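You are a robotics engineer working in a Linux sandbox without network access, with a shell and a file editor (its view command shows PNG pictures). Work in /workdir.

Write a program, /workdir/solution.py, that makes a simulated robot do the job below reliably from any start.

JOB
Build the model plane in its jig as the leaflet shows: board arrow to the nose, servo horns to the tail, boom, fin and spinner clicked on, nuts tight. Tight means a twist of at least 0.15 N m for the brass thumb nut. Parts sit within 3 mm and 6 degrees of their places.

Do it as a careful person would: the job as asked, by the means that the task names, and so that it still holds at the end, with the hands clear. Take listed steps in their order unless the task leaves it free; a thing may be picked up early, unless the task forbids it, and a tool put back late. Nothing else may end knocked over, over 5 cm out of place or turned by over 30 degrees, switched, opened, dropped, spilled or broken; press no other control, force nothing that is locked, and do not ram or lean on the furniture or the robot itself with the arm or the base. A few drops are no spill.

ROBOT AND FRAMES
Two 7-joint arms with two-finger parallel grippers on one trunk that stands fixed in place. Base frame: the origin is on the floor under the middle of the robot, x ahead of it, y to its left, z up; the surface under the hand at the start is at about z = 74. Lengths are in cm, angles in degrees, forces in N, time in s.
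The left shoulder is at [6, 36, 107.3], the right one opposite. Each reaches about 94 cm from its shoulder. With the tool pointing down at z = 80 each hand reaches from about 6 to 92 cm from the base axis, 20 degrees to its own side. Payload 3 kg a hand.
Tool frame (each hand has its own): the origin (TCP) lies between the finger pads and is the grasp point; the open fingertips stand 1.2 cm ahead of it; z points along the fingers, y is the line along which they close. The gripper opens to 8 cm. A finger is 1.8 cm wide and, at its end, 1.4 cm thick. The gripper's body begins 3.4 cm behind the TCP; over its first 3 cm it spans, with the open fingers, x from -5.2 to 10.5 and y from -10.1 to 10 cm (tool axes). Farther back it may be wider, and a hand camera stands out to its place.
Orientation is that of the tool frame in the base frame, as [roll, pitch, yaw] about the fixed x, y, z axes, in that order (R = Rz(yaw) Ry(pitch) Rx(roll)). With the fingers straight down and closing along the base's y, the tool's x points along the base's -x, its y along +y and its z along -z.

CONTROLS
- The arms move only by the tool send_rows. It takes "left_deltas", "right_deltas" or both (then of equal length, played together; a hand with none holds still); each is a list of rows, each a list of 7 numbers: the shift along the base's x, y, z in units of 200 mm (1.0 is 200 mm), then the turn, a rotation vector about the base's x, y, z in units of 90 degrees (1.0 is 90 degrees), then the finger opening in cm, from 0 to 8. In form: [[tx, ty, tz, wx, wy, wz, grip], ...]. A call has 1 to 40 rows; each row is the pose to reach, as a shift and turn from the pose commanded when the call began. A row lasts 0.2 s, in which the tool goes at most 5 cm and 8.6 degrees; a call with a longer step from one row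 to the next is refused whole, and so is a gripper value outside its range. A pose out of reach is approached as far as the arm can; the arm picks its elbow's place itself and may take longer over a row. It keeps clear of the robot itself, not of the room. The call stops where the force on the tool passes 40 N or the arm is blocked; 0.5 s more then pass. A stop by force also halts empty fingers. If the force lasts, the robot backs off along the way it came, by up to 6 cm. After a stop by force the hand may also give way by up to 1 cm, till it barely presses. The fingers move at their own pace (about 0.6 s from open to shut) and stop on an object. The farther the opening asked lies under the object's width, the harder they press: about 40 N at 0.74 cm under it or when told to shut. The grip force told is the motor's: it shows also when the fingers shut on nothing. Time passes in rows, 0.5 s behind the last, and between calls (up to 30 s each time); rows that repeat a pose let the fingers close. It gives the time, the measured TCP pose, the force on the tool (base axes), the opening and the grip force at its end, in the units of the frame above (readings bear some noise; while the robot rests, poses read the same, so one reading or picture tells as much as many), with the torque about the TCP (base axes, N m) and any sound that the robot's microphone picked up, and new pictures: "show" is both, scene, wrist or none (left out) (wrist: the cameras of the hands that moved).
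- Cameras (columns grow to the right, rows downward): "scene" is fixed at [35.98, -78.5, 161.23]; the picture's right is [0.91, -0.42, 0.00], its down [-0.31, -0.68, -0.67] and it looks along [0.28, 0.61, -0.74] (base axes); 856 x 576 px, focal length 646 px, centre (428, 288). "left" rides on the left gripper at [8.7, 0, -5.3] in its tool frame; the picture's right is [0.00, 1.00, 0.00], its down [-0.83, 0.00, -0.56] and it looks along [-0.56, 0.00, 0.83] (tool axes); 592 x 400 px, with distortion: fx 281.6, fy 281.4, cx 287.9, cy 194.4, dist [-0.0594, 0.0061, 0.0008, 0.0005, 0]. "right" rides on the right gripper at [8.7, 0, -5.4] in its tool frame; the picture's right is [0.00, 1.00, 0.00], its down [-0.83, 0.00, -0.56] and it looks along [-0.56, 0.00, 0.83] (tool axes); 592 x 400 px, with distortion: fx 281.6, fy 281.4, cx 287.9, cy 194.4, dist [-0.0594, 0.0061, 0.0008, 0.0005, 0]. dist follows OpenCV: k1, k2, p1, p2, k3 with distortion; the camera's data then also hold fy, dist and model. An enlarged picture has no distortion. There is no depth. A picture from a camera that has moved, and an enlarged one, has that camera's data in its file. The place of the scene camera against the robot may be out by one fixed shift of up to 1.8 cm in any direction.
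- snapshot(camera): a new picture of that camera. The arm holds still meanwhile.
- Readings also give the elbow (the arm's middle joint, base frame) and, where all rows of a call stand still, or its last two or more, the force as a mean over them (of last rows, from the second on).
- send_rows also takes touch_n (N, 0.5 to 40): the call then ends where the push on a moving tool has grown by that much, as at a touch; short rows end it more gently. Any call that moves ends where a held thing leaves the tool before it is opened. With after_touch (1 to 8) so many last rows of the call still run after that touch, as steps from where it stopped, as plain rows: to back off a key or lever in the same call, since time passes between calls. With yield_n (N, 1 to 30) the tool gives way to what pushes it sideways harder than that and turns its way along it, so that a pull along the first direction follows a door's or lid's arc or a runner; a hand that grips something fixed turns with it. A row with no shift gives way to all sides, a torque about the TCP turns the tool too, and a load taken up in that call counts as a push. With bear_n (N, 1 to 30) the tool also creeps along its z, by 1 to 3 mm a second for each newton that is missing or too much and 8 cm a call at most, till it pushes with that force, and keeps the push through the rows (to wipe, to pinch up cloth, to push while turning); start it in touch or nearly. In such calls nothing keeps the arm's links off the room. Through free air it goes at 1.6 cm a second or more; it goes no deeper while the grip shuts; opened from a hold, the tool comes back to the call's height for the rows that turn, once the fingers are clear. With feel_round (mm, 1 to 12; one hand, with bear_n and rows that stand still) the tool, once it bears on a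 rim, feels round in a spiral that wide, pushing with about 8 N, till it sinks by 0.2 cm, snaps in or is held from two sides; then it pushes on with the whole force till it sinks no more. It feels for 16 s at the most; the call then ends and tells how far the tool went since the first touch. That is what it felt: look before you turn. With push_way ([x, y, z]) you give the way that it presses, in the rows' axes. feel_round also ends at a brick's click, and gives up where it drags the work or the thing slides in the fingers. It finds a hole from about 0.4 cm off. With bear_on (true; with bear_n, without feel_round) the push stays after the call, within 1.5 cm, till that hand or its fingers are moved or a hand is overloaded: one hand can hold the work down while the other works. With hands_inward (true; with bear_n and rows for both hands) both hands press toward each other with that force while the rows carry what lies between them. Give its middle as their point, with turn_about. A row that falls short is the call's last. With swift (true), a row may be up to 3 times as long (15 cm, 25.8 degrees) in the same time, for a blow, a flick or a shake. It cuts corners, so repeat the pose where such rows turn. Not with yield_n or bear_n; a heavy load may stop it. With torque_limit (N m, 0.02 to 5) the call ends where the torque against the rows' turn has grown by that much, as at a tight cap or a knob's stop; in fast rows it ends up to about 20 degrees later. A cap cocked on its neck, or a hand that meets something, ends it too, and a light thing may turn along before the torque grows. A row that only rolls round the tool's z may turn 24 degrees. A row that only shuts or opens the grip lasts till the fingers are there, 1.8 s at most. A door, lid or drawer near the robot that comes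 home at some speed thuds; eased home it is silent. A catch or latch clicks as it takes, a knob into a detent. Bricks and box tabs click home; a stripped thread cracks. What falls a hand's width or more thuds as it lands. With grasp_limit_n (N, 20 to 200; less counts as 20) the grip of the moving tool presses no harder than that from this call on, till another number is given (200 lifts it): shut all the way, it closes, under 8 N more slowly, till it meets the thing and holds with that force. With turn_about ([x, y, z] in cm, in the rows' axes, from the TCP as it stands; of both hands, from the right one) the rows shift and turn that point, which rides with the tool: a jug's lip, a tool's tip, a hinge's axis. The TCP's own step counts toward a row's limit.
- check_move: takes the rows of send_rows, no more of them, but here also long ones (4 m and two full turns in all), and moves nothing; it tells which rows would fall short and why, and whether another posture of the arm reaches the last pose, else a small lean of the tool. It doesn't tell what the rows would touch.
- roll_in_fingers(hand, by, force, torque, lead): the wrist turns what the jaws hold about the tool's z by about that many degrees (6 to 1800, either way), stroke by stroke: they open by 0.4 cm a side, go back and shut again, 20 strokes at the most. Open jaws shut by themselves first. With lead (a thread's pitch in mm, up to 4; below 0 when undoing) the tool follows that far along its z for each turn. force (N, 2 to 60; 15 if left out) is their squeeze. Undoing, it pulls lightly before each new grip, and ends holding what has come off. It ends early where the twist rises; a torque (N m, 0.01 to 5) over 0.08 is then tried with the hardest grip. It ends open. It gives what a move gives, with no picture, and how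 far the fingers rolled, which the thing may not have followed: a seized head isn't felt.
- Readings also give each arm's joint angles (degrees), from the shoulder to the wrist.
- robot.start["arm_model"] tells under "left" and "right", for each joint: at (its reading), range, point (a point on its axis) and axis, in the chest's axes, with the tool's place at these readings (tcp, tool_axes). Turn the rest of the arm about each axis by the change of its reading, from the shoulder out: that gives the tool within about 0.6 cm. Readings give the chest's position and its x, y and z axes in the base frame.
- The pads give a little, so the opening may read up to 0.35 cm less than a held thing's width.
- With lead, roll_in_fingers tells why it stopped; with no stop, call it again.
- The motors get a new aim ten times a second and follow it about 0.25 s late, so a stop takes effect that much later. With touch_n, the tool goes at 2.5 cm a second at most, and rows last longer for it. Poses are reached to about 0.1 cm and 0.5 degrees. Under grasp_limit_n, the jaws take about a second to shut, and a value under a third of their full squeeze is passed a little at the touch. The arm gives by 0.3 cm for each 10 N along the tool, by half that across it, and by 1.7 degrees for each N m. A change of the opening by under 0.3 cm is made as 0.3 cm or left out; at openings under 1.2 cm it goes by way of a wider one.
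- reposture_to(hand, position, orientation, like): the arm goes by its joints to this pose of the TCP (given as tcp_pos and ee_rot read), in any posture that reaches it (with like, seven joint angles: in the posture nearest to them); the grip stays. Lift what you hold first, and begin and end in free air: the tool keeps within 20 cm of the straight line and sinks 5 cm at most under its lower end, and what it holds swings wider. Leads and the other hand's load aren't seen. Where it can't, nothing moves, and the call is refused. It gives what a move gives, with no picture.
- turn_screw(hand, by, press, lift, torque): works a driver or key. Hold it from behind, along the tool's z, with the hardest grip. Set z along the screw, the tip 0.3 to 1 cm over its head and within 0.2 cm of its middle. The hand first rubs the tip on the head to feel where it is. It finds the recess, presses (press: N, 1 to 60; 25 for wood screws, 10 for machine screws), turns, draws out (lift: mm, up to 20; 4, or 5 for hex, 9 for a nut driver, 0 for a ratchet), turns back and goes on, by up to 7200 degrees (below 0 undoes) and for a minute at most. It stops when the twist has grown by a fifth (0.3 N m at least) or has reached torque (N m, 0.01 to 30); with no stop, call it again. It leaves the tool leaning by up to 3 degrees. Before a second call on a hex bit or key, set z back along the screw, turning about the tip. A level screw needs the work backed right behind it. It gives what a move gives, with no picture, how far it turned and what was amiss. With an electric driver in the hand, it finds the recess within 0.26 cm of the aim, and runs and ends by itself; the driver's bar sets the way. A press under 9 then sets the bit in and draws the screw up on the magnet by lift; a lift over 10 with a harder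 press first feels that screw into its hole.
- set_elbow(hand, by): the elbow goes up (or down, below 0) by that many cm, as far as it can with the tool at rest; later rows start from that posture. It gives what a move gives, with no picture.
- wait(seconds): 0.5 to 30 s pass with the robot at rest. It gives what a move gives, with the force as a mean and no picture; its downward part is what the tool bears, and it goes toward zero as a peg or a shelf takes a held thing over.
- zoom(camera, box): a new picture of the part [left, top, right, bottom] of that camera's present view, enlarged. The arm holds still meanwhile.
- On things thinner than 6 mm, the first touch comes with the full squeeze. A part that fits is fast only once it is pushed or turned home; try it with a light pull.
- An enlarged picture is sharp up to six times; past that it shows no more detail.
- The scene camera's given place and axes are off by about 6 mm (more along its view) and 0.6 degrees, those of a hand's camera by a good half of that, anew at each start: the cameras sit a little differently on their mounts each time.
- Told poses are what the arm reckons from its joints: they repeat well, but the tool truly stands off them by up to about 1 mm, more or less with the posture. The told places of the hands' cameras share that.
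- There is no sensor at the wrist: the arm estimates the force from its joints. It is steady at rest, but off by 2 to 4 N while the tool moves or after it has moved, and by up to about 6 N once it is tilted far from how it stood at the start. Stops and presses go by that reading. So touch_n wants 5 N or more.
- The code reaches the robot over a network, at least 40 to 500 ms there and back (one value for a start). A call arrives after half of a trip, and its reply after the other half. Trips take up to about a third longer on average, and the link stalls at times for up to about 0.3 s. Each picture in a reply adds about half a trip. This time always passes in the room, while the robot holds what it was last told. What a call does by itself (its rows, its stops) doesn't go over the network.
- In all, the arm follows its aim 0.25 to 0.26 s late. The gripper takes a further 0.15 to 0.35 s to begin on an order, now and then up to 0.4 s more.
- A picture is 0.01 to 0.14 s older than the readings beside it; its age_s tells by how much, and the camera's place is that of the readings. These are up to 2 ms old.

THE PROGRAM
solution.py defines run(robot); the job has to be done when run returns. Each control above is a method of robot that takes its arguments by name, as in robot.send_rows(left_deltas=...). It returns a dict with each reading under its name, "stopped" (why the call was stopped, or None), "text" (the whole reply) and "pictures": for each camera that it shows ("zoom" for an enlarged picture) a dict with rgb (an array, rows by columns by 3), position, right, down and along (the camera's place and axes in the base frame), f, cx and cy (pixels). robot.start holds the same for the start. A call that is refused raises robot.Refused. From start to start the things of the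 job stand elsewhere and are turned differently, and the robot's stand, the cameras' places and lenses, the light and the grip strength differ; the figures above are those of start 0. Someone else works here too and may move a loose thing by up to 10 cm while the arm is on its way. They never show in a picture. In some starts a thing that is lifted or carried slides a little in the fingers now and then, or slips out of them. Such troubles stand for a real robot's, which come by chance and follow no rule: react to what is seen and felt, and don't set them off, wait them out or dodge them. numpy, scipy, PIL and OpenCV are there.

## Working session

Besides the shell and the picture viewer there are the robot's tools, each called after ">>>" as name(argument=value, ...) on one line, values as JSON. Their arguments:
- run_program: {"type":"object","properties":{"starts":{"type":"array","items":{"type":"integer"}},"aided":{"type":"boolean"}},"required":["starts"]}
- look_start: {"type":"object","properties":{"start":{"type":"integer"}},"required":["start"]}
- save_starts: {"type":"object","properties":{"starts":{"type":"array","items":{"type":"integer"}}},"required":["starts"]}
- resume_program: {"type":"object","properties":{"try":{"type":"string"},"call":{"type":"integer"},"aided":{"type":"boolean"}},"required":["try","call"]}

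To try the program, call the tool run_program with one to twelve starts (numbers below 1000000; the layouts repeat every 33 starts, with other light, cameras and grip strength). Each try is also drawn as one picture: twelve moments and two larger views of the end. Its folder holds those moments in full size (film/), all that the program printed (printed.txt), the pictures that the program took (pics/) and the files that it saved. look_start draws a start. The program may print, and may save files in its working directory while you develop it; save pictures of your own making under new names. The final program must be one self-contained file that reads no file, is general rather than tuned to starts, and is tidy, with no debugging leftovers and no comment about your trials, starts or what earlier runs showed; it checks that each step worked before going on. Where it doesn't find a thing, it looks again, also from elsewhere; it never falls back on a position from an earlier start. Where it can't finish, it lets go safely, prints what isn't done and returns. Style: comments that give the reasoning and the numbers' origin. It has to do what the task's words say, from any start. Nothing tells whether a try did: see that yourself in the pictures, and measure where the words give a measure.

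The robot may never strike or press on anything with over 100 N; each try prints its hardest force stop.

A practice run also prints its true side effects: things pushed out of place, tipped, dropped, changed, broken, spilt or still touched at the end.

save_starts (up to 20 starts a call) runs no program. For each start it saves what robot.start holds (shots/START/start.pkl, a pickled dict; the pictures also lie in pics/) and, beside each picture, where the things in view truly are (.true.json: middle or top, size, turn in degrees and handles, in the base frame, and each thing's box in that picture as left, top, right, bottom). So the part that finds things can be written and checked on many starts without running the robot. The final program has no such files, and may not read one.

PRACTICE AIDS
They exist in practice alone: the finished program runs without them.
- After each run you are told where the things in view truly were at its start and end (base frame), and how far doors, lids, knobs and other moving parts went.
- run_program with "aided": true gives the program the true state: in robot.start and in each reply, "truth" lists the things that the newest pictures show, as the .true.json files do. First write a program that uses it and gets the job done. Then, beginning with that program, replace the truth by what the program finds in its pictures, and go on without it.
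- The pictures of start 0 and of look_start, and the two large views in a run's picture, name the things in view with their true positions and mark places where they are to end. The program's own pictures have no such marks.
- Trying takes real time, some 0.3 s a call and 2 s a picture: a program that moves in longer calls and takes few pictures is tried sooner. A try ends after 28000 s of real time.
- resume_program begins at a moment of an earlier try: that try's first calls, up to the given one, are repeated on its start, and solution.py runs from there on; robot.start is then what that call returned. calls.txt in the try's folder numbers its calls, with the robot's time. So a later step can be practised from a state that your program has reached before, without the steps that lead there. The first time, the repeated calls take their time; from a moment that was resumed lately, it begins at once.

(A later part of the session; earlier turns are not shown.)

```bash
cd /workdir && sed -n '228,330p' runs/039_start140/log.txt | cut -c1-260
```

```text
543   sight 0.87/428 [-0.01  0.05  0.03] [0.09 0.   0.34]
544   shut gap 2.15 of 2.40 39.0
550   hold 0.79 0.78/547 [-0.09 -0.13 -0.04] [ 0.36  0.68 -0.01] [-0.1  -0.13 -0.02] [0.38 0.68 0.02]
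550   base 0.81/376 [0.01 0.09 0.05] [ 0.15  0.04 -0.26] [0.16 0.11 0.19]
552   in left 0.68 of 1.05 [-0.5  0.8  0.6] stopped in row 7 (left hand): the force on the tool changed  False
553   roll [56.46 -2.5  87.04] 3.46 fingers rolled: 950.0 / strokes: 6
554   roll [56.45 -2.42 86.89] 3.46 fingers rolled: 900.0 / strokes: 6
555   roll [56.44 -2.49 86.77] 3.43 fingers rolled: 326.0 / strokes: 4 / stopped: the twist at the wrist rose to the torque asked for
559   base 0.84/271 [0.03 0.02 0.13] [-0.1  -0.11 -0.13] [0.18 0.16 0.3 ]
559   seat 0.78/752 [-0.01  0.05  0.06] [ 0.3  -0.11  0.41]
559 thumb nut move l c0.6 w2.4+1.2/0.7 -10>-10 h[-0.12  0.    1.53]
564   sight 0.87/436 [-0.02  0.02  0.01] [-0.   -0.01 -1.19]
567   sight 0.78/479 [ 0.   -0.06  0.01] [-0.03  0.01 -1.58]
568   shut gap 2.15 of 2.40 39.3
570   TROUBLE the left arm refused reposture_to: it found no way there; nothing moved
579 thumb nut          merit 0.57 0.96/0.73 0.95/0.61 0.94/0.45 0.93/0.38 [ 30.5   29.09  73.93  -0.01   0.02 173.8 ]
579 thumb nut move l c0.6 w2.4+1.2/0.7 +10>+10 h[0.12 0.   1.53]
582   sight 0.75/464 [0.03 0.02 0.02] [-0.01 -0.    1.17]
585   sight 0.84/431 [-0.01 -0.01  0.03] [-0.01  0.03  0.58]
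586   shut gap 2.24 of 2.40 39.3
589   hold 0.84 0.85/326 [0.12 0.15 0.  ] [-0.21  0.42  0.02] [ 0.16  0.15 -0.03] [-0.18  0.51  0.07]
591   down 0.1075618406723401
593 thumb nut mount r c0.0 w2.4+1.2/0.7 -0>+0 h[-0.   0.   1.4]
597   sight 0.84/469 [-0.11 -0.04  0.02] [-0.01 -0.    0.5 ]
600   sight 0.87/430 [0.01 0.01 0.02] [-0.04 -0.05  0.5 ]
601   shut gap 2.15 of 2.40 39.2
607   hold 0.85 0.86/497 [ 0.01 -0.01 -0.  ] [0.3  0.22 0.02] [ 0.01 -0.01 -0.  ] [ 0.33  0.23 -0.02]
607   base 0.71/277 [-0.03 -0.09  0.03] [ 0.12 -0.31 -0.26] [0.04 0.17 0.17]
609   in left 0.64 of 1.05 [0.8 0.8 1.3] stopped in row 8 (right hand): the force on the tool changed False
610   roll [67.45 -2.55 86.92] 3.46 fingers rolled: 1070.0 / strokes: 7
611   roll [67.56 -2.62 86.59] 3.46 fingers rolled: 900.0 / strokes: 6
612   roll [67.48 -2.63 86.52] 3.5 fingers rolled: 249.0 / strokes: 4 / stopped: the twist at the wrist rose to the torque asked for
616   base 0.79/276 [ 0.    0.   -0.02] [ 0.1  -0.09 -0.2 ] [0.09 0.17 0.33]
616   seat 0.82/762 [ 0.05 -0.01  0.08] [-0.25 -0.16  0.12]
616 motor drag r c1.9 w3.2+1.2/1.2 -10>-10 h[ 0.   -0.16  2.54] by [ -3.36 -12.56]
620   sight 0.79/594 [-0.07  0.01 -0.01] [-0.02 -0.02 -0.07]
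623   sight 0.70/531 [-0.02  0.02  0.01] [-0.01 -0.07  0.13]
624   shut gap 2.87 of 3.18 17.1
626   drawn [ 0.01 -0.04 -0.09]
636 motor              merit 0.25 0.73/0.71 [ 78.09 -19.15  74.     0.01  -0.02 151.34]
636 motor mount r c1.8 w2.8+1.2/0.7 +50>-40 h[-0.33  0.    2.58]
639   sight 0.76/587 [-0.05 -0.04 -0.07] [ 0.12 -0.08 -0.09]
642   sight 0.77/530 [ 0.   -0.01 -0.07] [ 0.04 -0.02 -0.07]
643   shut gap 2.71 of 2.80 39.2
649   hold 0.76 0.73/744 [-0.1  -0.04 -0.01] [-0.07 -0.28  0.06] [ 0.   -0.04 -0.07] [-0.02  0.47  0.11]
649   base 0.77/593 [-0.07 -0.04  0.07] [-0.15 -0.12 -0.24] [0.03 0.18 0.05]
651   in left -0.02 of 3.10 [0.8 1.6 1.9]  False
655   base 0.84/424 [-0.07 -0.04  0.05] [-0.02 -0.15 -0.23] [0.02 0.19 0.04]
655   seat 0.80/837 [ 0.02  0.02 -0.02] [-0.06 -0.36  0.01]
655 propeller move l c0.5 w1.5+1.2/0.7 -0>-0 h[0.  0.  1.4]
661   sight 0.70/574 [-0.04 -0.01  0.01] [ 0.01 -0.03 -0.35]
665   sight 0.65/697 [-0.01 -0.02 -0.01] [0.01 0.   0.  ]
666   shut gap 1.39 of 1.50 39.0
672   hold 0.75 0.76/590 [ 0.13 -0.15 -0.01] [ 0.5  -0.15  0.18] [ 0.14 -0.15 -0.01] [ 0.61 -0.13  0.19]
674   down 0.050926220530548204
676 propeller mount r c2.4 w1.5+1.2/0.7 +40>-50 h[-0.22  0.    1.73]
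681   sight 0.77/475 [ 0.01 -0.16  0.  ] [0.02 0.01 0.01]
685   sight 0.71/523 [-0.01 -0.02 -0.02] [ 0.03  0.02 -0.01]
686   shut gap 1.39 of 1.50 39.2
691   hold 0.88 0.88/478 [ 0.02 -0.05  0.14] [-0.06  0.32 -0.36] [-0.   -0.05  0.15] [-0.05  0.47 -0.36]
691   base 0.80/60 [-0.08 -0.17  0.04] [-0.31 -0.06  0.01] [0.05 0.94 0.11]
693   in left 0.01 of 2.13 [0.1 0.  1.9]  False
694   press 8 [ 62.04 -16.69  83.13] [ 0.07 -5.87  2.91] 
698   base 0.76/424 [0.01 0.11 0.08] [-0.02 -0.06 -0.05] [0.02 0.37 0.03]
698   seat 0.84/479 [ 0.05 -0.    0.1 ] [ 0.18 -0.18  0.19]
698 spinner mount r c2.8 w2.2+0.6/0.2 +17>+10 h[-0.43  0.    1.03] short
705   sight 0.91/360 [-0.04 -0.05 -0.01] [-3.06 -0.03 -0.43]
708   sight 0.95/354 [-0.02  0.06 -0.03] [ 0.14  1.27 -0.21]
709   shut gap 2.08 of 2.20 38.6
716   hold 0.00 0.00/0 [0. 0. 0.] [0. 0. 0.] [0. 0. 0.] [0. 0. 0.]
720   hold 0.80 0.81/249 [0.1  0.04 0.1 ] [-0.06  0.18  0.15] [0.11 0.04 0.09] [-0.09  0.2   0.15]
723   base 0.85/188 [ 0.05 -0.15  0.03] [-1.71  0.06 -0.01] [0.06 0.09 0.2 ]
725   in left 0.04 of 0.58 [0.1 0.3 1.2]  False
729   base 0.69/254 [ 0.09 -0.15  0.  ] [-0.89  0.13  0.26] [0.08 0.11 0.28]
729   seat 0.24/165 [0.01 0.38 0.02] [ 8.33 -3.29 -0.06]
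729   TROUBLE it doesn't show in its place
736 spinner            merit 0.50 0.96/0.72 0.90/0.46 0.89/0.49 0.93/0.43 0.96/0.49 0.96/0.52 0.96/0.47 0.96/0.47 0.96/0.42 0.96/0.40 0.96/0.46 0.96/0.72 0.96/0.72 0.96/0.72 0.96/0.42 0.96/0.46 [ 63.39 -19.52  75.3  180.    80.71  54.65]
736 spinner mount r c0.8 w2.2+1.2/0.7 +29>+20 h[-0.67  0.    1.21]
741   sight 0.87/325 [-0.03 -0.09 -0.01] [ 0.31 -0.14  0.1 ]
744   sight 0.70/355 [-0.02 -0.01 -0.03] [-1.28  2.97  0.57]
745   shut gap 2.08 of 2.20 39.0
750   hold 0.00 0.00/0 [0. 0. 0.] [0. 0. 0.] [0. 0. 0.] [0. 0. 0.]
753   hold 0.86 0.87/252 [-0.09  0.08 -0.01] [-0.14 -0.34  0.08] [-0.11  0.08  0.  ] [-0.27 -0.33  0.01]
755   base 0.85/141 [ 0.1  -0.19 -0.13] [-0.94  0.19  0.46] [0.1  0.09 0.35]
757   in left 0.88 of 1.13 [-1.4  1.   1.7] stopped in row 6 (right hand): the force on the tool changed False
758   on left 0.15 [-0.08 -0.38 -0.21] [-1.2  -5.55  3.58] False stopped in row 3 (right hand): it sank and bears again, or is held from two sides; the commanded pose is now the measured one
759   press 14 [ 61.87 -17.19  83.57] [  2.09 -11.26   0.83] heard: snap
763   base 0.69/254 [-0.15 -0.16 -0.01] [-0.71 -0.65 -0.28] [0.08 0.11 0.35]
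763   seat 0.55/144 [-0.07  0.05 -0.11] [-2.63  0.62 -1.02]
```

```bash
cd /workdir && cat dev/c1.py; python dev/c1.py 039_start140 552 585 | cut -c1-330; ls runs/039_start140 runs/039_start140/film
```

```text
"calls of a run between two numbers"
exec(open('/workdir/dev/lib.py').read())
L=[e for e in readlog(sys.argv[1]) if e[0]=='call']
for n in range(int(sys.argv[2]),int(sys.argv[3])+1):
    _,name,kw,o=L[n-1]
    s=kw.get('camera') or kw.get('hand') or ('left' if 'left_deltas' in kw else 'right')
    if 'left_tcp_pos' not in o: print(n,name,s); continue
    d=kw.get(s+'_deltas'); extra={k:(np.round(v,2).tolist()) for k,v in kw.items() if k not in (s+'_deltas','hand','like','position','orientation')}
    print(n,name,s[0],'t%.1f'%o['t'],(f"{len(d)}r {np.array(d[-1][:3])*20} g{d[-1][6]:.1f}" if d else ''),extra,'->',np.array(o[s+'_tcp_pos']),np.array(o[s+'_ee_rot']),'F',np.array(o[s+'_contact_force']),'gap',o[s+'_finger_gap'],(o['stopped'] or '')[:70],o.get('heard') or '')
552 send_rows l t1016.3 8r [ 0.   -0.   -1.45] g0.0 {'touch_n': 6.0} -> [56.58 -2.48 87.24] [179.8   0.6 -30.2] F [-0.5  0.8  0.6] gap 2.15 stopped in row 7 (left hand): the force on the tool changed by as much 
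553 roll_in_fingers l t1078.3  {'by': 1800, 'force': 15, 'torque': 0.25, 'lead': 1.0} -> [56.46 -2.5  87.04] [179.6   0.3 -80.7] F [ 0.2  1.6 -0.2] gap 3.46  
554 roll_in_fingers l t1139.8  {'by': 1800, 'force': 15, 'torque': 0.25, 'lead': 1.0} -> [56.45 -2.42 86.89] [-179.7    0.4  -81. ] F [-0.3 -1.1  1.2] gap 3.46  
555 roll_in_fingers l t1176.0  {'by': 1800, 'force': 15, 'torque': 0.25, 'lead': 1.0} -> [56.44 -2.49 86.77] [-179.3   -0.2  -15.2] F [0.6 0.1 0.2] gap 3.43 the twist at the wrist rose to the torque asked for 
556 send_rows l t1177.6 1r [0. 0. 0.] g3.1 {} -> [56.44 -2.49 86.78] [-179.3   -0.2  -15.2] F [0.8 0.  0.3] gap 3.14  
557 send_rows l t1179.6 6r [-0.02 -0.04  3.26] g3.1 {} -> [56.35 -2.56 90.06] [-179.3   -0.2  -15.2] F [0.5 0.5 0.1] gap 3.14  
558 zoom left
559 zoom left
560 reposture_to l t1188.0  {} -> [ 32.99  34.97 112.02] [ 179.7    0.1 -180. ] F [-0.2  0.4  0.8] gap 3.14  
561 send_rows l t1189.7 1r [0. 0. 0.] g8.0 {} -> [ 33.    34.97 112.02] [179.7   0.  179.9] F [-0.2  0.6  0.7] gap 7.99  
562 reposture_to l t1194.1  {} -> [30.86 30.34 81.89] [179.9  10.1  72.4] F [ 0.1 -0.1 -0.1] gap 7.99  
563 send_rows l t1195.7 1r [0. 0. 0.] g3.6 {} -> [30.85 30.34 81.9 ] [179.9  10.1  72.4] F [-0.1 -0.3 -0.2] gap 3.56  
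564 zoom left
565 send_rows l t1197.7 3r [-0.2  -0.56 -3.45] g3.6 {} -> [30.57 29.74 78.52] [-179.8    9.9   72.8] F [-0.1  1.1  1. ] gap 3.56  
566 send_rows l t1200.1 8r [-0.16 -0.5  -2.95] g3.6 {'touch_n': 8} -> [30.49 29.21 75.49] [-179.8    9.9   72.8] F [ 0.7 -0.2  1.7] gap 3.56  
567 zoom left
568 send_rows l t1202.3 2r [0. 0. 0.] g0.0 {'grasp_limit_n': 200} -> [30.52 29.21 75.54] [-179.9    9.9   72.8] F [0.7 0.  2.1] gap 2.15  
569 send_rows l t1203.9 2r [ 0.03 -0.03  2.12] g0.0 {} -> [30.54 29.2  77.7 ] [-179.9   10.    72.8] F [0.5 0.7 1.5] gap 2.15  
570 reposture_to l t1206.1  {} -> [27.66 30.01 86.04] [-179.7   10.    73. ] F [-0.8  0.1  2.1] gap 2.15  
571 reposture_to l t1208.8  {} -> [30.55 29.19 81.53] [179.8  10.1  72.6] F [-0.1  1.1 -0.3] gap 2.15  
572 send_rows l t1213.0 16r [ 0.    0.   -6.22] g0.0 {'touch_n': 6} -> [30.49 29.21 75.53] [179.8  10.1  72.6] F [1.8 1.4 1.9] gap 2.15 stopped in row 16 (left hand): the force on the tool changed by as muc 
573 send_rows l t1214.7 1r [0. 0. 0.] g2.8 {} -> [30.49 29.21 75.53] [179.8  10.2  72.6] F [1.6 1.  1. ] gap 2.84  
574 send_rows l t1216.8 6r [0.14 0.54 3.2 ] g2.8 {} -> [30.66 29.73 78.71] [179.8  10.2  72.6] F [-0.5  1.1  0.9] gap 2.84  
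575 send_rows l t1218.6 1r [0. 0. 0.] g8.0 {} -> [30.68 29.72 78.73] [179.8  10.2  72.6] F [-0.2  0.9  0.8] gap 7.99  
576 reposture_to l t1222.7  {} -> [27.   29.73 98.22] [-180.   -14.8  164.6] F [-0.3  0.1  0.9] gap 7.99  
577 snapshot left
578 reposture_to l t1225.5  {} -> [29.38 25.72 98.2 ] [ 179.9  -15.  -115.4] F [-1.2  1.1 -0.6] gap 7.99  
579 snapshot left
580 reposture_to l t1231.6  {} -> [31.43 29.87 81.95] [ 179.9   -9.9 -141.1] F [-0.1  1.  -0.2] gap 7.99  
581 send_rows l t1233.7 1r [0. 0. 0.] g3.6 {} -> [31.42 29.86 81.96] [ 179.9   -9.9 -141. ] F [-0.1  1.  -0.3] gap 3.56  
582 zoom left
583 send_rows l t1235.7 3r [-0.44 -0.36 -3.45] g3.6 {} -> [31.03 29.47 78.45] [ 179.9   -9.9 -141.1] F [1.  1.1 0.1] gap 3.56  
584 send_rows l t1238.2 8r [-0.41 -0.33 -2.95] g3.6 {'touch_n': 8} -> [30.65 29.22 75.51] [ 179.9   -9.8 -141.1] F [-1.9  0.8  0.5] gap 3.56  
585 zoom left
runs/039_start140:
calls.txt
film
film.png
log.pkl
log.txt
pics
printed.txt
solution.py
state.pkl
states.pkl

runs/039_start140/film:
00_0s.png
01_49s.png
02_108s.png
03_174s.png
04_270s.png
05_381s.png
06_601s.png
07_782s.png
08_963s.png
09_1200s.png
10_1441s.png
11_1716s.png
```

```bash
cd /workdir && cat dev/v1.py; python dev/c1.py 039_start140 716 730 | cut -c1-250; python dev/v1.py 039_start140 721 722 723 728 729 755
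```

```text
"pictures of a run at given call numbers"
exec(open('/workdir/dev/lib.py').read())
L=Log(sys.argv[1]); ims=[]
for n in map(int,sys.argv[2:]):
    b=L.state(n); p=L.at(n)
    if p is None: print(n,L.calls[n-1][1]); continue
    ims.append(overlay(p,[t for t in b.things() if t[0] not in (NEXT_BENCH,)]))
mont(ims,3,'a',1)
716 zoom right
717 send_rows r t1631.9 6r [-0.01 -0.02  8.13] g0.0 {} -> [ 62.05 -19.11  91.25] [-179.9  -10.2   90.2] F [0.7 0.9 1.7] gap 2.08  
718 reposture_to r t1633.3  {} -> [ 62.07 -25.06  86.41] [-179.9  -10.2   90.1] F [0.  2.4 1.4] gap 2.08  
719 send_rows r t1634.8 3r [ 0.   0.  -3.3] g0.0 {} -> [ 62.1  -25.09  83.18] [-180.   -10.2   90.2] F [-0.5  0.8  1.4] gap 2.08  
720 zoom right
721 send_rows r t1636.8 3r [ 0.01 -0.04  3.34] g0.0 {} -> [ 62.05 -25.09  86.42] [-179.9  -10.2   90.2] F [1.4 1.4 1.2] gap 2.08  
722 reposture_to r t1638.1  {} -> [ 62.05 -19.1   92.5 ] [179.9 -10.1  90. ] F [-0.5  0.8  2.1] gap 2.08  
723 send_rows r t1640.4 7r [ 0.   0.  -9.3] g0.0 {} -> [ 62.11 -19.07  83.19] [179.8 -10.1  90. ] F [-0.9  2.5  2.2] gap 2.08  
724 send_rows r t1641.8 3r [0.01 0.43 0.13] g0.0 {} -> [ 62.12 -18.66  83.27] [-179.9   -8.1   90.1] F [-0.1  0.3 -0.4] gap 2.08  
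725 send_rows r t1643.7 5r [0.   0.98 0.  ] g0.0 {'touch_n': 6.0} -> [ 62.1  -17.68  83.26] [-179.9   -8.2   90.1] F [0.1 0.3 1.2] gap 2.08  
726 send_rows r t1645.2 1r [0. 0. 0.] g2.4 {} -> [ 62.09 -17.67  83.26] [-179.9   -8.2   90.1] F [0.2 0.3 1.4] gap 2.48  
727 send_rows r t1647.2 6r [-0.01 -0.49  3.21] g2.4 {} -> [ 62.07 -18.13  86.53] [-179.9   -8.2   90.1] F [ 0.3 -0.1  0.7] gap 2.48  
728 zoom right
729 zoom right
730 send_rows r t1650.1 1r [0. 0. 0.] g8.0 {} -> [ 62.07 -18.14  86.52] [-179.9   -8.2   90.1] F [ 0.2 -0.1  0.6] gap 7.95  
721 send_rows
722 reposture_to
723 send_rows
755 send_rows
```

```bash
cd /workdir && cat src/i_plan.py
```

```text
# ----------------------------------------------------------------------------------------------
# Choosing arm and grip for a part, and the stops on the table that it may need on its way.
# ----------------------------------------------------------------------------------------------

# From this far back along the tool the camera sees a part at 37 degrees to the fingers.
HOVER = 6.5


def lean(R):
    """The cost of tool axes: fingers straight down are best, and the line that they close along should be level."""
    down, tilt = np.degrees(np.arccos(np.clip(-R[..., 2, 2], -1, 1))), np.degrees(np.arcsin(np.minimum(np.abs(R[..., 2, 1]), 1)))
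    return np.where((down < 92) & (tilt < 22), (down / 55) ** 2 + (tilt / 15) ** 2, np.inf)


class Stance:
    """An arm's way to stand at a part in the pose T: the margins' costs over a grip's shifts, and all other cost."""

    def __init__(self, T, crowding, cost):
        self.T, self.crowding, self.cost = T, crowding, cost


class Station:
    """Where a part is taken or left: any of some poses, which it leaves or enters by the shift `out`.
    That of a `step` is its seat, or lies `short` of it.  A part that comes here on an `errand` serves as a stick
    on its way, and has to reach 7 cm ahead of the TCP for that: then the gripper's body passes over the fuselage."""

    def __init__(self, bench, poses, obstacles, margins, out=3 * Z, step=None, short=0.0):
        self.bench, self.poses, self.obstacles, self.margins = bench, np.array(poses), obstacles, margins
        self.out, self.step, self.short, self.errand, self.known = out, step, short, None, {}
        self.upright = step is not None and step.fix == "thread"
        middle = self.poses[:, :3, 3].mean(0)
        self.points = obstacles.points[np.sum((obstacles.points - middle) ** 2, 1) < 34 ** 2]
        self.arms = [arm for arm in bench.arms if np.linalg.norm((middle - arm.chain.shoulder)[:2]) < 104]

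    def leans(self, grip):
        costs = lean(self.poses @ grip.T) + (np.inf if self.errand and grip.ahead < 7 else 0)
        return np.where(costs < 1e-3, costs, np.inf) if self.upright else costs

    def stances(self, grip, arm):
        """The few best ways for that arm to stand here with that grip."""
        if grip not in self.known:
            self.known[grip] = [Stance(T, grip.crowding(T, self.points, self.bench.plane[2, 3], self.margins)
                                       + np.where(self.upright * grip.sideways, np.inf, 0)[:, None], cost)
                                for T, cost in zip(self.poses, self.leans(grip)) if cost < np.inf]
        if (grip, arm) not in self.known:
            found, other = [], self.bench.other(arm)
            for stance in self.known[grip]:
                costs = grip.costs + stance.crowding
                tool = stance.T @ grip.at(costs.argmin())
                if costs.min() < np.inf and np.linalg.norm((tool[:3, 3] - arm.chain.shoulder)[:2]) < 90 \
                        and self.obstacles.walled(apply(tool, PALM.points)) > 0.3:
                    q, strain = arm.chain.posture(tool)
                    if strain < 8 and self.obstacles.arm_gap(arm.chain.balls(q), other.balls(other.parked)) > -0.5:
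                        found.append((costs.min(), Stance(stance.T, stance.crowding, stance.cost + 0.4 * strain)))
            self.known[grip, arm] = [stance for _, stance in sorted(found, key=lambda f: f[0] + f[1].cost)[:5]]
        return self.known[grip, arm]

    def margin(self, cost):
        return next(margin for margin in self.margins if margin.cost == cost)


class Move:
    """One arm carries a part from `source` to `goal`, with the tool at `hold` in the part's frame."""

    stick = None

    def __init__(self, arm, grip, take, taken, put, left):
        costs = grip.costs + taken.crowding + left.crowding
        index = costs.argmin()
        self.cost = costs.flat[index] + taken.cost + left.cost
        if self.cost < np.inf:
            self.arm, self.grip, self.hold, self.source, self.goal = arm, grip, grip.at(index), taken.T, left.T
            self.take, self.put, self.shape, self.site = take, put, grip.shape, grip.T[:3, 3]
            self.opening = min(grip.width + 2 * take.margin(taken.crowding.flat[index]).pads, 8)
            self.release = min(grip.width + 2 * put.margin(left.crowding.flat[index]).pads, 8)

    def __lt__(self, other):
        return self.cost < other.cost

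    def follow(self, T, q, shifted, reserve=7):
        """The pose and posture after a straight shift, or None if the arm can't follow it all the way."""
        for s in (0.25, 0.5, 0.75, 1):
            here, last = shift(*s * shifted) @ T, q
            q = None if last is None else self.arm.chain.posture(here, last, reserve)[0]
            if q is None or np.abs(q - last).max() > 30:
                return None
        return here, q

    def comes_and_goes(self, bench, taking, leaving):
        """Whether the empty hand gets to the part, by way of its `hover`, and away from it afterwards.
        What has gone wrong twice isn't tried a third time."""
        arm, parked = self.arm, (self.arm.parking, self.arm.parked)
        tried = [move.source @ move.hold for move in bench.failed if move.arm is arm and move.shape is self.shape]
        if sum(np.linalg.norm((T - taking[0])[:3, 3]) < 2 and angle_between(T, taking[0]) < 15 for T in tried) > 1 \
                or min(self.take.obstacles.hand_gaps(taking[0], self.opening)) < 0:
            return False
        self.hover, back = (self.follow(T, q, -cm * T[:3, 2], 2) for (T, q), cm in ((taking, HOVER), (leaving, HOVER / 2)))
        return bool(self.hover and back
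                    and bench.route(arm, parked, self.hover, self.take.obstacles.beside(self.shape, self.source),
                                    self.opening if self.stick else 8, self.stick)
                    and bench.route(arm, back, parked, self.put.obstacles.beside(self.shape, self.goal), self.release, self.stick))

    def works(self, bench):
        """Follows the whole move through, and keeps the pose and posture `above` its goal."""
        taking, leaving = ((T, self.arm.chain.posture(T)[0]) for T in (self.source @ self.hold, self.goal @ self.hold))
        self.above = self.follow(*leaving, self.put.out)
        return bool(self.above and self.comes_and_goes(bench, taking, leaving) and bench.route(
            self.arm, taking, self.above, self.take.obstacles, self.grip.width, (self.shape, inv(self.hold))))

    def swept(self):
        """The poses that the tool and the part go through near where the part lies."""
        return [self.source @ self.hold @ shift(0, 0, -back) for back in np.linspace(0, HOVER, 5)], [self.source]


class Drag(Move):
    """A move that draws a part along just over the table.  The jaws may stand askew, and then turn it as they shut."""

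    LIFT = 0.25

    def __init__(self, arm, grip, take, taken):
        super().__init__(arm, grip, take, taken, take, taken)
        tool, site = self.source @ self.hold, apply(self.source, grip.T[:3, 3])
        across = self.source[:3, grip.axis] * np.sign(grip.T[grip.axis, 1])
        self.turned = shift(*site) @ turn(Z, np.degrees(swing(Z, across, tool[:3, 1]))) @ shift(*-site) @ self.source

    def swept(self):
        way = (self.goal - self.source)[:3, 3]
        shifts = [shift(*s * way + self.LIFT * Z) for s in np.linspace(0, 1, 2 + int(np.linalg.norm(way)))]
        return ([S @ self.source @ self.hold for S in shifts] + super().swept()[0],
                [S @ T for S in shifts for T in (self.source, self.turned)])

    def works(self, bench):
        obstacles, (tools, poses) = self.take.obstacles, self.swept()
        if any(obstacles.gap(self.shape, T) < (0.1 if k > 3 else -0.1) for k, T in enumerate(poses)) \
                or any(np.any(np.less(obstacles.hand_gaps(T, self.opening), (0.1, 0.4))) for T in tools[1:]):
            return False
        taking = self.source @ self.hold, self.arm.chain.posture(self.source @ self.hold)[0]
        leaving = self.follow(*taking, (self.goal - self.source)[:3, 3])
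        return bool(leaving) and self.comes_and_goes(bench, taking, leaving)


class Push(Drag):
    """A finger pushes a part along the table with one of its four sides.  With the jaws open, most of the gripper's
    body stands to one side of that finger, so this works in corners where no grip does.  Where even that finds no
    room, or no reach, a long part in the hand serves as a `stick`: that is its shape and its pose in the tool.

    The `numbers` are the tool's yaw, pitch and roll, the finger's place along the tool's y, how high the tip stays
    over the table and how far beside the part's middle, and the length of the push."""

    LOW, HIGH = np.array([(-180, -35, -30, -4, 0.2, -0.4, 2.5), (180, 52, 30, 4, 1.0, 0.4, 17)])

    def __init__(self, arm, part, take, stick, side, numbers):
        self.arm, self.shape, self.source, self.take, self.put = arm, part.shape, part.T, take, take
        self.stick, self.side, self.numbers, self.site = stick, side, numbers, part.shape.middle
        yaw, pitch, roll, offset, lift, beside, length = numbers
        R = turn(Z, yaw) @ turn(X, roll) @ turn(Y, pitch) @ DOWN
        self.opening = self.release = arm.gap if stick else 2 * abs(offset)
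        self.way = unit(apply(R, side) * (1, 1, 0))
        self.goal = shift(*length * self.way) @ part.T
        # Coordinates along the push, across it and up from what the part lies on, under its middle.
        frame = pose(np.c_[self.way, np.cross(Z, self.way), Z], np.r_[apply(part.T, self.site)[:2], part.level])
        body = apply(inv(frame) @ part.T, part.shape.cloud)
        body = body[np.abs(body[:, 1]) < 1]
        tips = ([(stick[0], R @ stick[1])] if stick else []) + fingers(R, self.opening)[::1 if offset > 0 else -1]
        tips = [apply(T, shape.cloud) @ frame[:3, :3] for shape, T in tips]
        z, lowest, top = lift - min(tip[:, 2].min() for tip in tips), tips[0][:, 2].min(), body[:, 2].max(initial=0)
        face = tips[0][tips[0][:, 2] < lowest + np.clip(top - lowest - z, 0.3, 1.5)]
        # A stick's far end is known less well than a finger, and one that lies nearly level has no end to push with.
        place = (body[:, 0].min(initial=0) - (0.8 if stick else 0.45) - face[:, 0].max(), beside - face[:, 1].mean(), z)
        # A part that is only caught by its upper third rolls aside.
        self.overlap = 0.65 * top + 0.15 - z - tips[0][np.abs(tips[0][:, 1] + place[1]) < 0.25, 2].min(initial=9)
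        self.hold = inv(part.T) @ pose(R, apply(frame, place))
        # A side that slants may tip the part or ride up on it.
        self.cost = (apply(R, side)[2] / 0.45) ** 2 + (pitch / 50) ** 2 + (roll / 30) ** 2 + lift + abs(beside) + length / 12 \
            + max(np.ptp(face[:, :2], axis=0).max() - 4, 0) + 5 * max(0.35 - lift, 0) * bool(stick)

    def room(self, obstacles, tool):
        gaps = np.add(obstacles.hand_gaps(tool, self.opening), (0.1, -0.1))
        return min(*gaps, obstacles.gap(self.stick[0], tool @ self.stick[1]) - 0.1) if self.stick else min(gaps)

    def margins(self, empty, full):
        """The room to spare at places along the way, among obstacles without the part and with it."""
        start, way = self.source @ self.hold, (self.goal - self.source)[:3, 3]
        yield self.overlap
        # The likeliest to fail come first.  A board of the jig is 1.2 cm thick, so it can't be missed between places.
        between = [(along, 0) for along in np.linspace(0, 1, 2 + int(np.linalg.norm(way) / 1.2))[1:-1]]
        for along, back in ((0, 0), (1, 0), *between[1::3], (0, 2), (0, 4), (0, HOVER), (1, 2), (1, 4), *between[::3], *between[2::3]):
            tool = shift(*along * way) @ start @ shift(0, 0, -back)
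            yield self.arm.chain.slack(tool) + 0.1
            yield self.room(empty if along else full, tool)

    def swept(self):
        way = (self.goal - self.source)[:3, 3]
        poses = [shift(*s * way) @ self.source for s in np.linspace(0, 1, 2 + int(2 * np.linalg.norm(way)))]
        return [T @ self.hold for T in poses] + Move.swept(self)[0], poses

    def works(self, bench):
        start, way = self.source @ self.hold, (self.goal - self.source)[:3, 3]
        taking = start, self.arm.chain.posture(start, reserve=2)[0]
        leaving = self.follow(*taking, way, 2)
        return bool(leaving) and all(self.room(self.take.obstacles, tool) > 0.04 for tool in self.swept()[0]) \
            and self.comes_and_goes(bench, taking, leaving)


class Places:
    """How awkward it would be to take a part that was shifted over the table, and how far it can slide each way."""

    def __init__(self, bench, part):
        self.bench, self.middle, things = bench, apply(part.T, part.shape.middle), bench.obstacles(part)
        self.outline = apply(part.T, part.shape.cloud)[::5, :2]
        things.around(self.middle, 32 + part.shape.radius)
        # The gripper's body comes down to 4 cm over the table and reaches 10.3 cm to each side.
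        self.tall, self.every = (np.unique(np.round(2 * things.points[things.points[:, 2] > part.level + z, :2]), axis=0) / 2
                                 for z in (3.7, -1))
        self.every, least = cKDTree(self.every), min(things.gap(part.shape, part.T) - 0.03, 0.1)
        self.free = [next((cm - 0.5 for cm in np.arange(0.5, 18, 0.5) if not bench.on_table(self.middle + cm * way)
                           or things.gap(part.shape, shift(*cm * way) @ part.T) < least), 18) for way in ring(0, 0, 0, 1, 72)]
        self.here = self.cost(np.zeros(3))

    def cost(self, way):
        reach = min(np.linalg.norm((self.middle + way - arm.chain.shoulder)[:2]) for arm in self.bench.arms)
        (x, y), narrow = (self.tall - (self.middle + way)[:2]).T, np.zeros(6)
        # How far tall things reach into a circle of 12 cm, along each of six lines through its middle.
        np.maximum.at(narrow, (np.degrees(np.arctan2(y, x)) // 30 % 6).astype(int), 12 - np.hypot(x, y))
        return narrow.max() / 4 + narrow.mean() / 2 + max(reach - 75, 0) / 2 + max(35 - reach, 0) \
            + max(3 - self.every.query(self.outline + way[:2], distance_upper_bound=3)[0].min(), 0) / 2

    def gain(self, way):
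        """How much better the place at the end of that shift is; nothing if the part can't slide there."""
        free = self.free[round(np.degrees(np.arctan2(way[1], way[0])) / 5) % 72]
        return self.here - self.cost(way) if np.linalg.norm(way) <= free else 0


def moves(kind, take, put):
    """The moves from one station to another, about in the order of their cost."""
    bounds = [(grip.cost + take.leans(grip).min() + put.leans(grip).min(), grip) for grip in kind.grips]
    waiting = []
    for bound, grip in sorted((b for b in bounds if b[0] < np.inf), key=lambda b: b[0]):
        # What a grip costs beyond this bound is seldom under 0.5.
        while waiting and waiting[0].cost < bound + 0.5:
            yield heapq.heappop(waiting)
        for arm in take.arms:
            if arm in put.arms and grip.costs.min() < np.inf:
                for taken in take.stances(grip, arm):
                    for move in (Move(arm, grip, take, taken, put, left) for left in put.stances(grip, arm)):
                        if move.cost < np.inf:
                            heapq.heappush(waiting, move)
    yield from sorted(waiting)


class Planner(Bench):
    def __init__(self, robot):
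        super().__init__(robot)
        self.steps, self.failed, self.touches, spare = leaflet_steps(), [], [], list(self.parts)
        for step in self.steps:
            step.part = spare.pop([part.kind for part in spare].index(step.kind))

    def target(self, step):
        """Where the step's part belongs, and the way out from there."""
        base = self.plane if step.on is None else step.on.part.T if step.on.part.mounted else self.target(step.on)[0]
        return base @ step.place, base[:3, :3] @ step.out

    def coming(self, steps):
        """The parts of those steps that are still to do, as they will stand."""
        return [(step.kind.shape, self.target(step)[0]) for step in steps if not step.part.mounted]

    def source(self, part, T, obstacles):
        return Station(self, [T @ S for S in part.kind.alike], obstacles, TAKING)

    def seat(self, step, obstacles, short=0.0):
        """The station at the step's place, or `short` of it for a grip that can't go the whole way."""
        T, out = self.target(step)
        return Station(self, [shift(*short * out) @ T @ S for S in step.kind.alike], obstacles, LEAVING,
                       (step.lead + 1 - short) * out, step, short)

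    def surroundings(self, step):
        """The things round the step's part as they will stand at its turn."""
        earlier = [other for other in self.steps[:self.steps.index(step)] if not other.part.mounted]
        return Obstacles(self.plane, self.things(step.part, *[other.part for other in earlier]) + self.coming(earlier))

    def seats(self, step):
        then = self.surroundings(step)
        return [self.seat(step, then, short) for short in (0, 0.55) if step.lead > short + 0.5 and not (short and step.fix == "thread")]

    def spots(self, part, obstacles):
        """Free places on the table, away from the plane as it will be: two in easy reach of both arms, one of each."""
        things = Obstacles(self.plane, obstacles.things + self.coming(self.steps))
        spots = apply(self.plane, list(itertools.product(np.arange(-52, 46, 2.0), np.arange(-38 + part.shape.radius, 20, 2), [0])))
        free = cKDTree(things.points[:, :2]).query(spots[:, :2])[0] - part.shape.radius
        spots, costs = spots[free > 2], np.maximum(9 - free[free > 2], 0) / 2
        away = np.linalg.norm(spots - part.T[:3, 3], axis=1)
        each = []
        for arm in self.arms:
            reach, apart = (np.linalg.norm((spots - point)[:, :2], axis=1) for point in (arm.chain.shoulder, self.other(arm).parking[:3, 3]))
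            each.append(np.maximum(reach - 62, 0) / 8 + np.maximum(42 - reach, 0) / 6 + np.maximum(32 - apart, 0) / 3)
        chosen = []
        for awkward in (np.max(each, 0), np.max(each, 0), *each):
            chosen += itertools.islice((spot for spot in spots[np.argsort(costs + awkward + away / 60)]
                                        if all(np.linalg.norm(spot - other) > 12 for other in chosen)), 1)
        return chosen

    def stops(self, part, obstacles):
        """Stations on the table, for each way that the part can lie.  The hand can turn a part by some 85 degrees
        between two stops, so the part may also be left on an edge, to rock the last 14 degrees by itself."""
        stations, table = [], self.plane[2, 3]
        for spot in self.spots(part, obstacles):
            for rest in part.kind.rests:
                centred = shift(*-apply(rest, part.shape.middle)[:2]) @ rest
                tilts = [turn(axis, 14 * s) for axis in (X, Y) for s in SIDES]
                for count, rocks in ((18, [np.eye(4)]), (8, tilts))[:1 + (rest[2, :3] @ part.T[2, :3] < 0.7)]:
                    poses = [part.kind.grounded(shift(*spot) @ S @ rock @ centred, table) for S in spins(count) for rock in rocks]
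                    stations.append(Station(self, poses, obstacles, LEAVING[:1]))
        return stations

    def onward(self, part, take, via, seats, count, limit):
        """The first move of a way to one of the seats by `count` of the stops, whose last move costs under the limit."""
        if not count:
            for seat in seats:
                cheap = itertools.takewhile(lambda move: move.cost < limit, moves(part.kind, take, seat))
                sound = (move for move in cheap if move.cost + 3 * move.grip.cost < limit)
                for move in itertools.islice(sound, 12):
                    if move.works(self):
                        return move
            return None
        for stop in via:
            tried = []
            for move in itertools.islice(moves(part.kind, take, stop), 80):
                if len(tried) < 5 and time.process_time() < self.patience \
                        and not any(part.kind.same(move.goal, goal, 1, 50) for goal in tried) and move.works(self):
                    tried.append(move.goal)
                    there = self.source(part, part.kind.settled(move.goal, self.plane[2, 3]), (stop if count > 1 else seats[0]).obstacles)
                    if self.onward(part, there, via, seats, count - 1, limit):
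                        return move
        return None

    def ways(self, part, obstacles, seats, tries):
        """The first move toward one of the seats, for the first of these (stops, limit) pairs that has one, or None."""
        take, via = self.source(part, part.T, obstacles), self.stops(part, obstacles)
        for count, limit in tries:
            self.patience = time.process_time() + 2 * limit + 5
            move = self.onward(part, take, via, seats, count, limit)
            if move:
                return move
        return None

    def plan(self, step):
        """The next move for the step's part, as things will stand at the step's turn, or None.
        A stop on the table is worth it where it leads to a much better hold."""
        return self.ways(step.part, self.surroundings(step), self.seats(step), ((0, 5), (1, 5), (0, 14), (1, 14), (2, 14)))

    def clearing(self, step, room=0.2):
        """A move that takes the step's part from its place now, best to where it can be mounted from, or None.
        If it has to be a push, that leaves the hand so much `room`."""
        part, now = step.part, self.obstacles(step.part)
        take = self.source(part, part.T, now)
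        # What lies upside down is best turned onto its side.
        via = sorted(self.stops(part, now), key=lambda stop: part.T[2, 2] < -0.7 and abs(stop.poses[0][2, 2]) > 0.5)
        anywhere = next((move for stop in via for move in itertools.islice(moves(part.kind, take, stop), 12) if move.works(self)), None)
        if anywhere:
            return self.ways(part, now, self.seats(step), ((1, 5), (1, 14))) or anywhere
        return self.drag(part, take) or self.push(part, take.arms, room)

    def endangered(self, step):
        """Whether the step's part lies where the plane will grow, or where it will be out of the hand's way by then."""
        ahead = self.coming(self.steps[:self.steps.index(step)])
        return Obstacles(self.plane, ahead).gap(step.kind.shape, step.part.T) < 1.5 or not self.plan(step)

    def drag(self, part, take):
        """A way to draw a part that no grip can lift to where the hand has room and reach for it, or None."""
        places, ways = Places(self, part), np.vstack([ring(0, 0, 0, r, 24) for r in (3, 6, 9, 13, 17)])
        gains = np.array([places.gain(way) - np.linalg.norm(way) / 15 for way in ways])
        goals = [shift(*ways[k]) for k in np.argsort(-gains) if gains[k] > 0.5]
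        self.patience = time.process_time() + 60
        # The better half of the places is worth a search through all the pinches.
        for some in filter(None, (goals[:len(goals) // 2:1 + len(goals) // 30], goals[len(goals) // 2::1 + len(goals) // 20])):
            for grip in part.kind.pinches(part.T[2, :3]) if time.process_time() < self.patience else ():
                for arm in take.arms if take.leans(grip).min() < np.inf and grip.costs.min() < np.inf else ():
                    for move in (Drag(arm, grip, take, taken) for taken in take.stances(grip, arm)[:2]):
                        for goal in some:
                            move.goal = goal @ move.source
                            if move.works(self):
                                return move
        return None

    def push(self, part, arms, wanted, stick=None):
        """A way to push a part to a better place with the `wanted` room to spare, or None.  That room is often a narrow
        one among seven numbers: many tries are strewn over their ranges, then the better ones are varied ever less."""
        places, random = Places(self, part), self.random
        take = self.source(part, part.T, self.obstacles(part))
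        empty = Obstacles(self.plane, take.obstacles.things, 0.8).around(places.middle, 45 if stick else 36)
        full = empty.beside(part.shape, part.T).around(places.middle, 35 if stick else 24)

        def rated(push, bar):
            gain = places.gain((push.goal - push.source)[:3, 3])
            base, least = min(gain, 5) - push.cost if gain > 0.2 * places.here else -np.inf, 0.6
            for margin in push.margins(empty, full) if base > -np.inf else ():
                least = min(least, margin)
                if base + 12 * least < bar:
                    break
            return base + 12 * least, least, push

        span, tries = Push.HIGH - Push.LOW, []
        for arm, side in itertools.product(arms, (X, -X, Y, -Y)):
            tries += heapq.nlargest(8, (rated(Push(arm, part, take, stick, side, Push.LOW + span * random.random(7)), -25)
                                        for _ in range(1000)), key=lambda t: t[0])
        for keep, step in ((48, 0.12), (28, 0.06), (16, 0.03), (12, 0.015)):
            tries = heapq.nlargest(keep, (t for t in tries if t[0] > -np.inf), key=lambda t: t[0])
            for k, _ in itertools.product(range(len(tries)), range(90)):
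                merit, _, push = tries[k]
                varied = push.numbers + span * step * (0.4, 1, 1, 2, 2, 3, 2) * random.normal(size=7) * (random.random(7) < 0.5)
                varied[1:] = np.clip(varied, Push.LOW, Push.HIGH)[1:]
                tries[k] = max(tries[k], rated(Push(push.arm, part, take, stick, push.side, varied), merit), key=lambda t: t[0])
        self.log("  pushes", [(round(m, 1), round(l, 2)) for m, l, _ in sorted(tries, key=lambda t: -t[0])[:5]])
        return next((push for _, least, push in sorted(tries, key=lambda t: -t[0]) if least > wanted and push.works(self)), None)

    def stick_move(self, stick, arm, errand):
        """The next move toward having that long part in this arm's hand as a stick, or None."""
        now = self.obstacles(stick)
        ends = [stop for stop in self.stops(stick, now) if arm in stop.arms]
        for stop in ends:
            stop.arms, stop.errand = [arm], errand
        return self.ways(stick, now, ends, ((0, 14), (1, 14))) if ends else None

    def second_grip(self, step):
        """A move that takes the step's part where it stands, not quite home, with room to push it on."""
        part, (T, out), obstacles = step.part, self.target(step), self.obstacles(step.part)
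        proud = (part.T - T)[:3, 3] @ out
        for short in (0, 0.15, 0.55) if proud > 0.8 else (0, 0.15):
            seat = self.seat(step, obstacles, short)
            for move in itertools.islice((m for m in moves(part.kind, seat, seat) if m.source is m.goal), 12):
                if move.works(self):
                    move.source = shift(*(proud - short) * out) @ move.goal
                    return move
        return None

    def blocker(self, step, staying, room):
        """The step of the loose part that is most in the way of the hand at this step's part, or None."""
        near = {other: other.part.T for other in self.steps if other is not step and other not in staying
                and not other.part.mounted and other.part.T is not None
                and np.linalg.norm((other.part.T - step.part.T)[:3, 3]) < 20 + other.kind.shape.radius}
        for other in near:
            other.part.T = None
        move = near and self.clearing(step, room)
        for other, T in near.items():
            other.part.T = T
        if not move:
            return None
        tools, poses = move.swept()
        gaps = {}
        for other, T in near.items():
            thing = Obstacles(self.plane, [(other.kind.shape, T)])
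            gaps[other] = min(*(min(thing.hand_gaps(tool, move.opening)) for tool in tools),
                              *(thing.gap(step.kind.shape, place) for place in poses))
        return min(gaps, key=gaps.get) if min(gaps.values()) < 2 else None
```

```bash
cd /workdir && python dev/v1.py 039_start140 714 715 716 720 728 729 ; grep -n "SPINNER\|PROPELLER\|MOTOR" src/b_kit.py src/d_kinds.py | cut -c1-260
```

```text
714 send_rows
src/d_kinds.py:117:MOTOR = Kind("motor", motor_shape(), "red", [UP, (0, 101.7)], [site(1, (0, 0), (-1.4, 1.4), (0.4, 2.82))], 4)
src/d_kinds.py:118:PROPELLER = Kind("propeller", propeller_shape(), "black", [UP], [site(1, (0, 0), (-0.75, 0.75), (0, 1))], 2)
src/d_kinds.py:119:SPINNER = Kind("spinner", spinner_shape(), "white", [(0, 97), UP], [site(1, (0, 0), (-1.1, 1.1), (0, 1.16))], 24, usual=2)
src/d_kinds.py:122:KIT = [*WINGS, TAILPLANE, FIN, BOOM, BRIDGE, BATTERY, PROPELLER, MOTOR, BOARD, RECEIVER, *[NUT] * 2, *[SPACER] * 4,
src/d_kinds.py:123:       *[SERVO] * 2, SPINNER]
src/d_kinds.py:152:        self.part, self.level = None, on is not None and on.kind is MOTOR
src/d_kinds.py:158:    motor = Step(MOTOR, shift(13.09, 0, SHAFT_Z) @ turn(Y, 90), 3.1)
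src/d_kinds.py:167:            Step(PROPELLER, shift(0, 0, 3.35), 2.13, motor), Step(SPINNER, shift(0, 0, 4.35), 1.13, motor, fix="click")]
```

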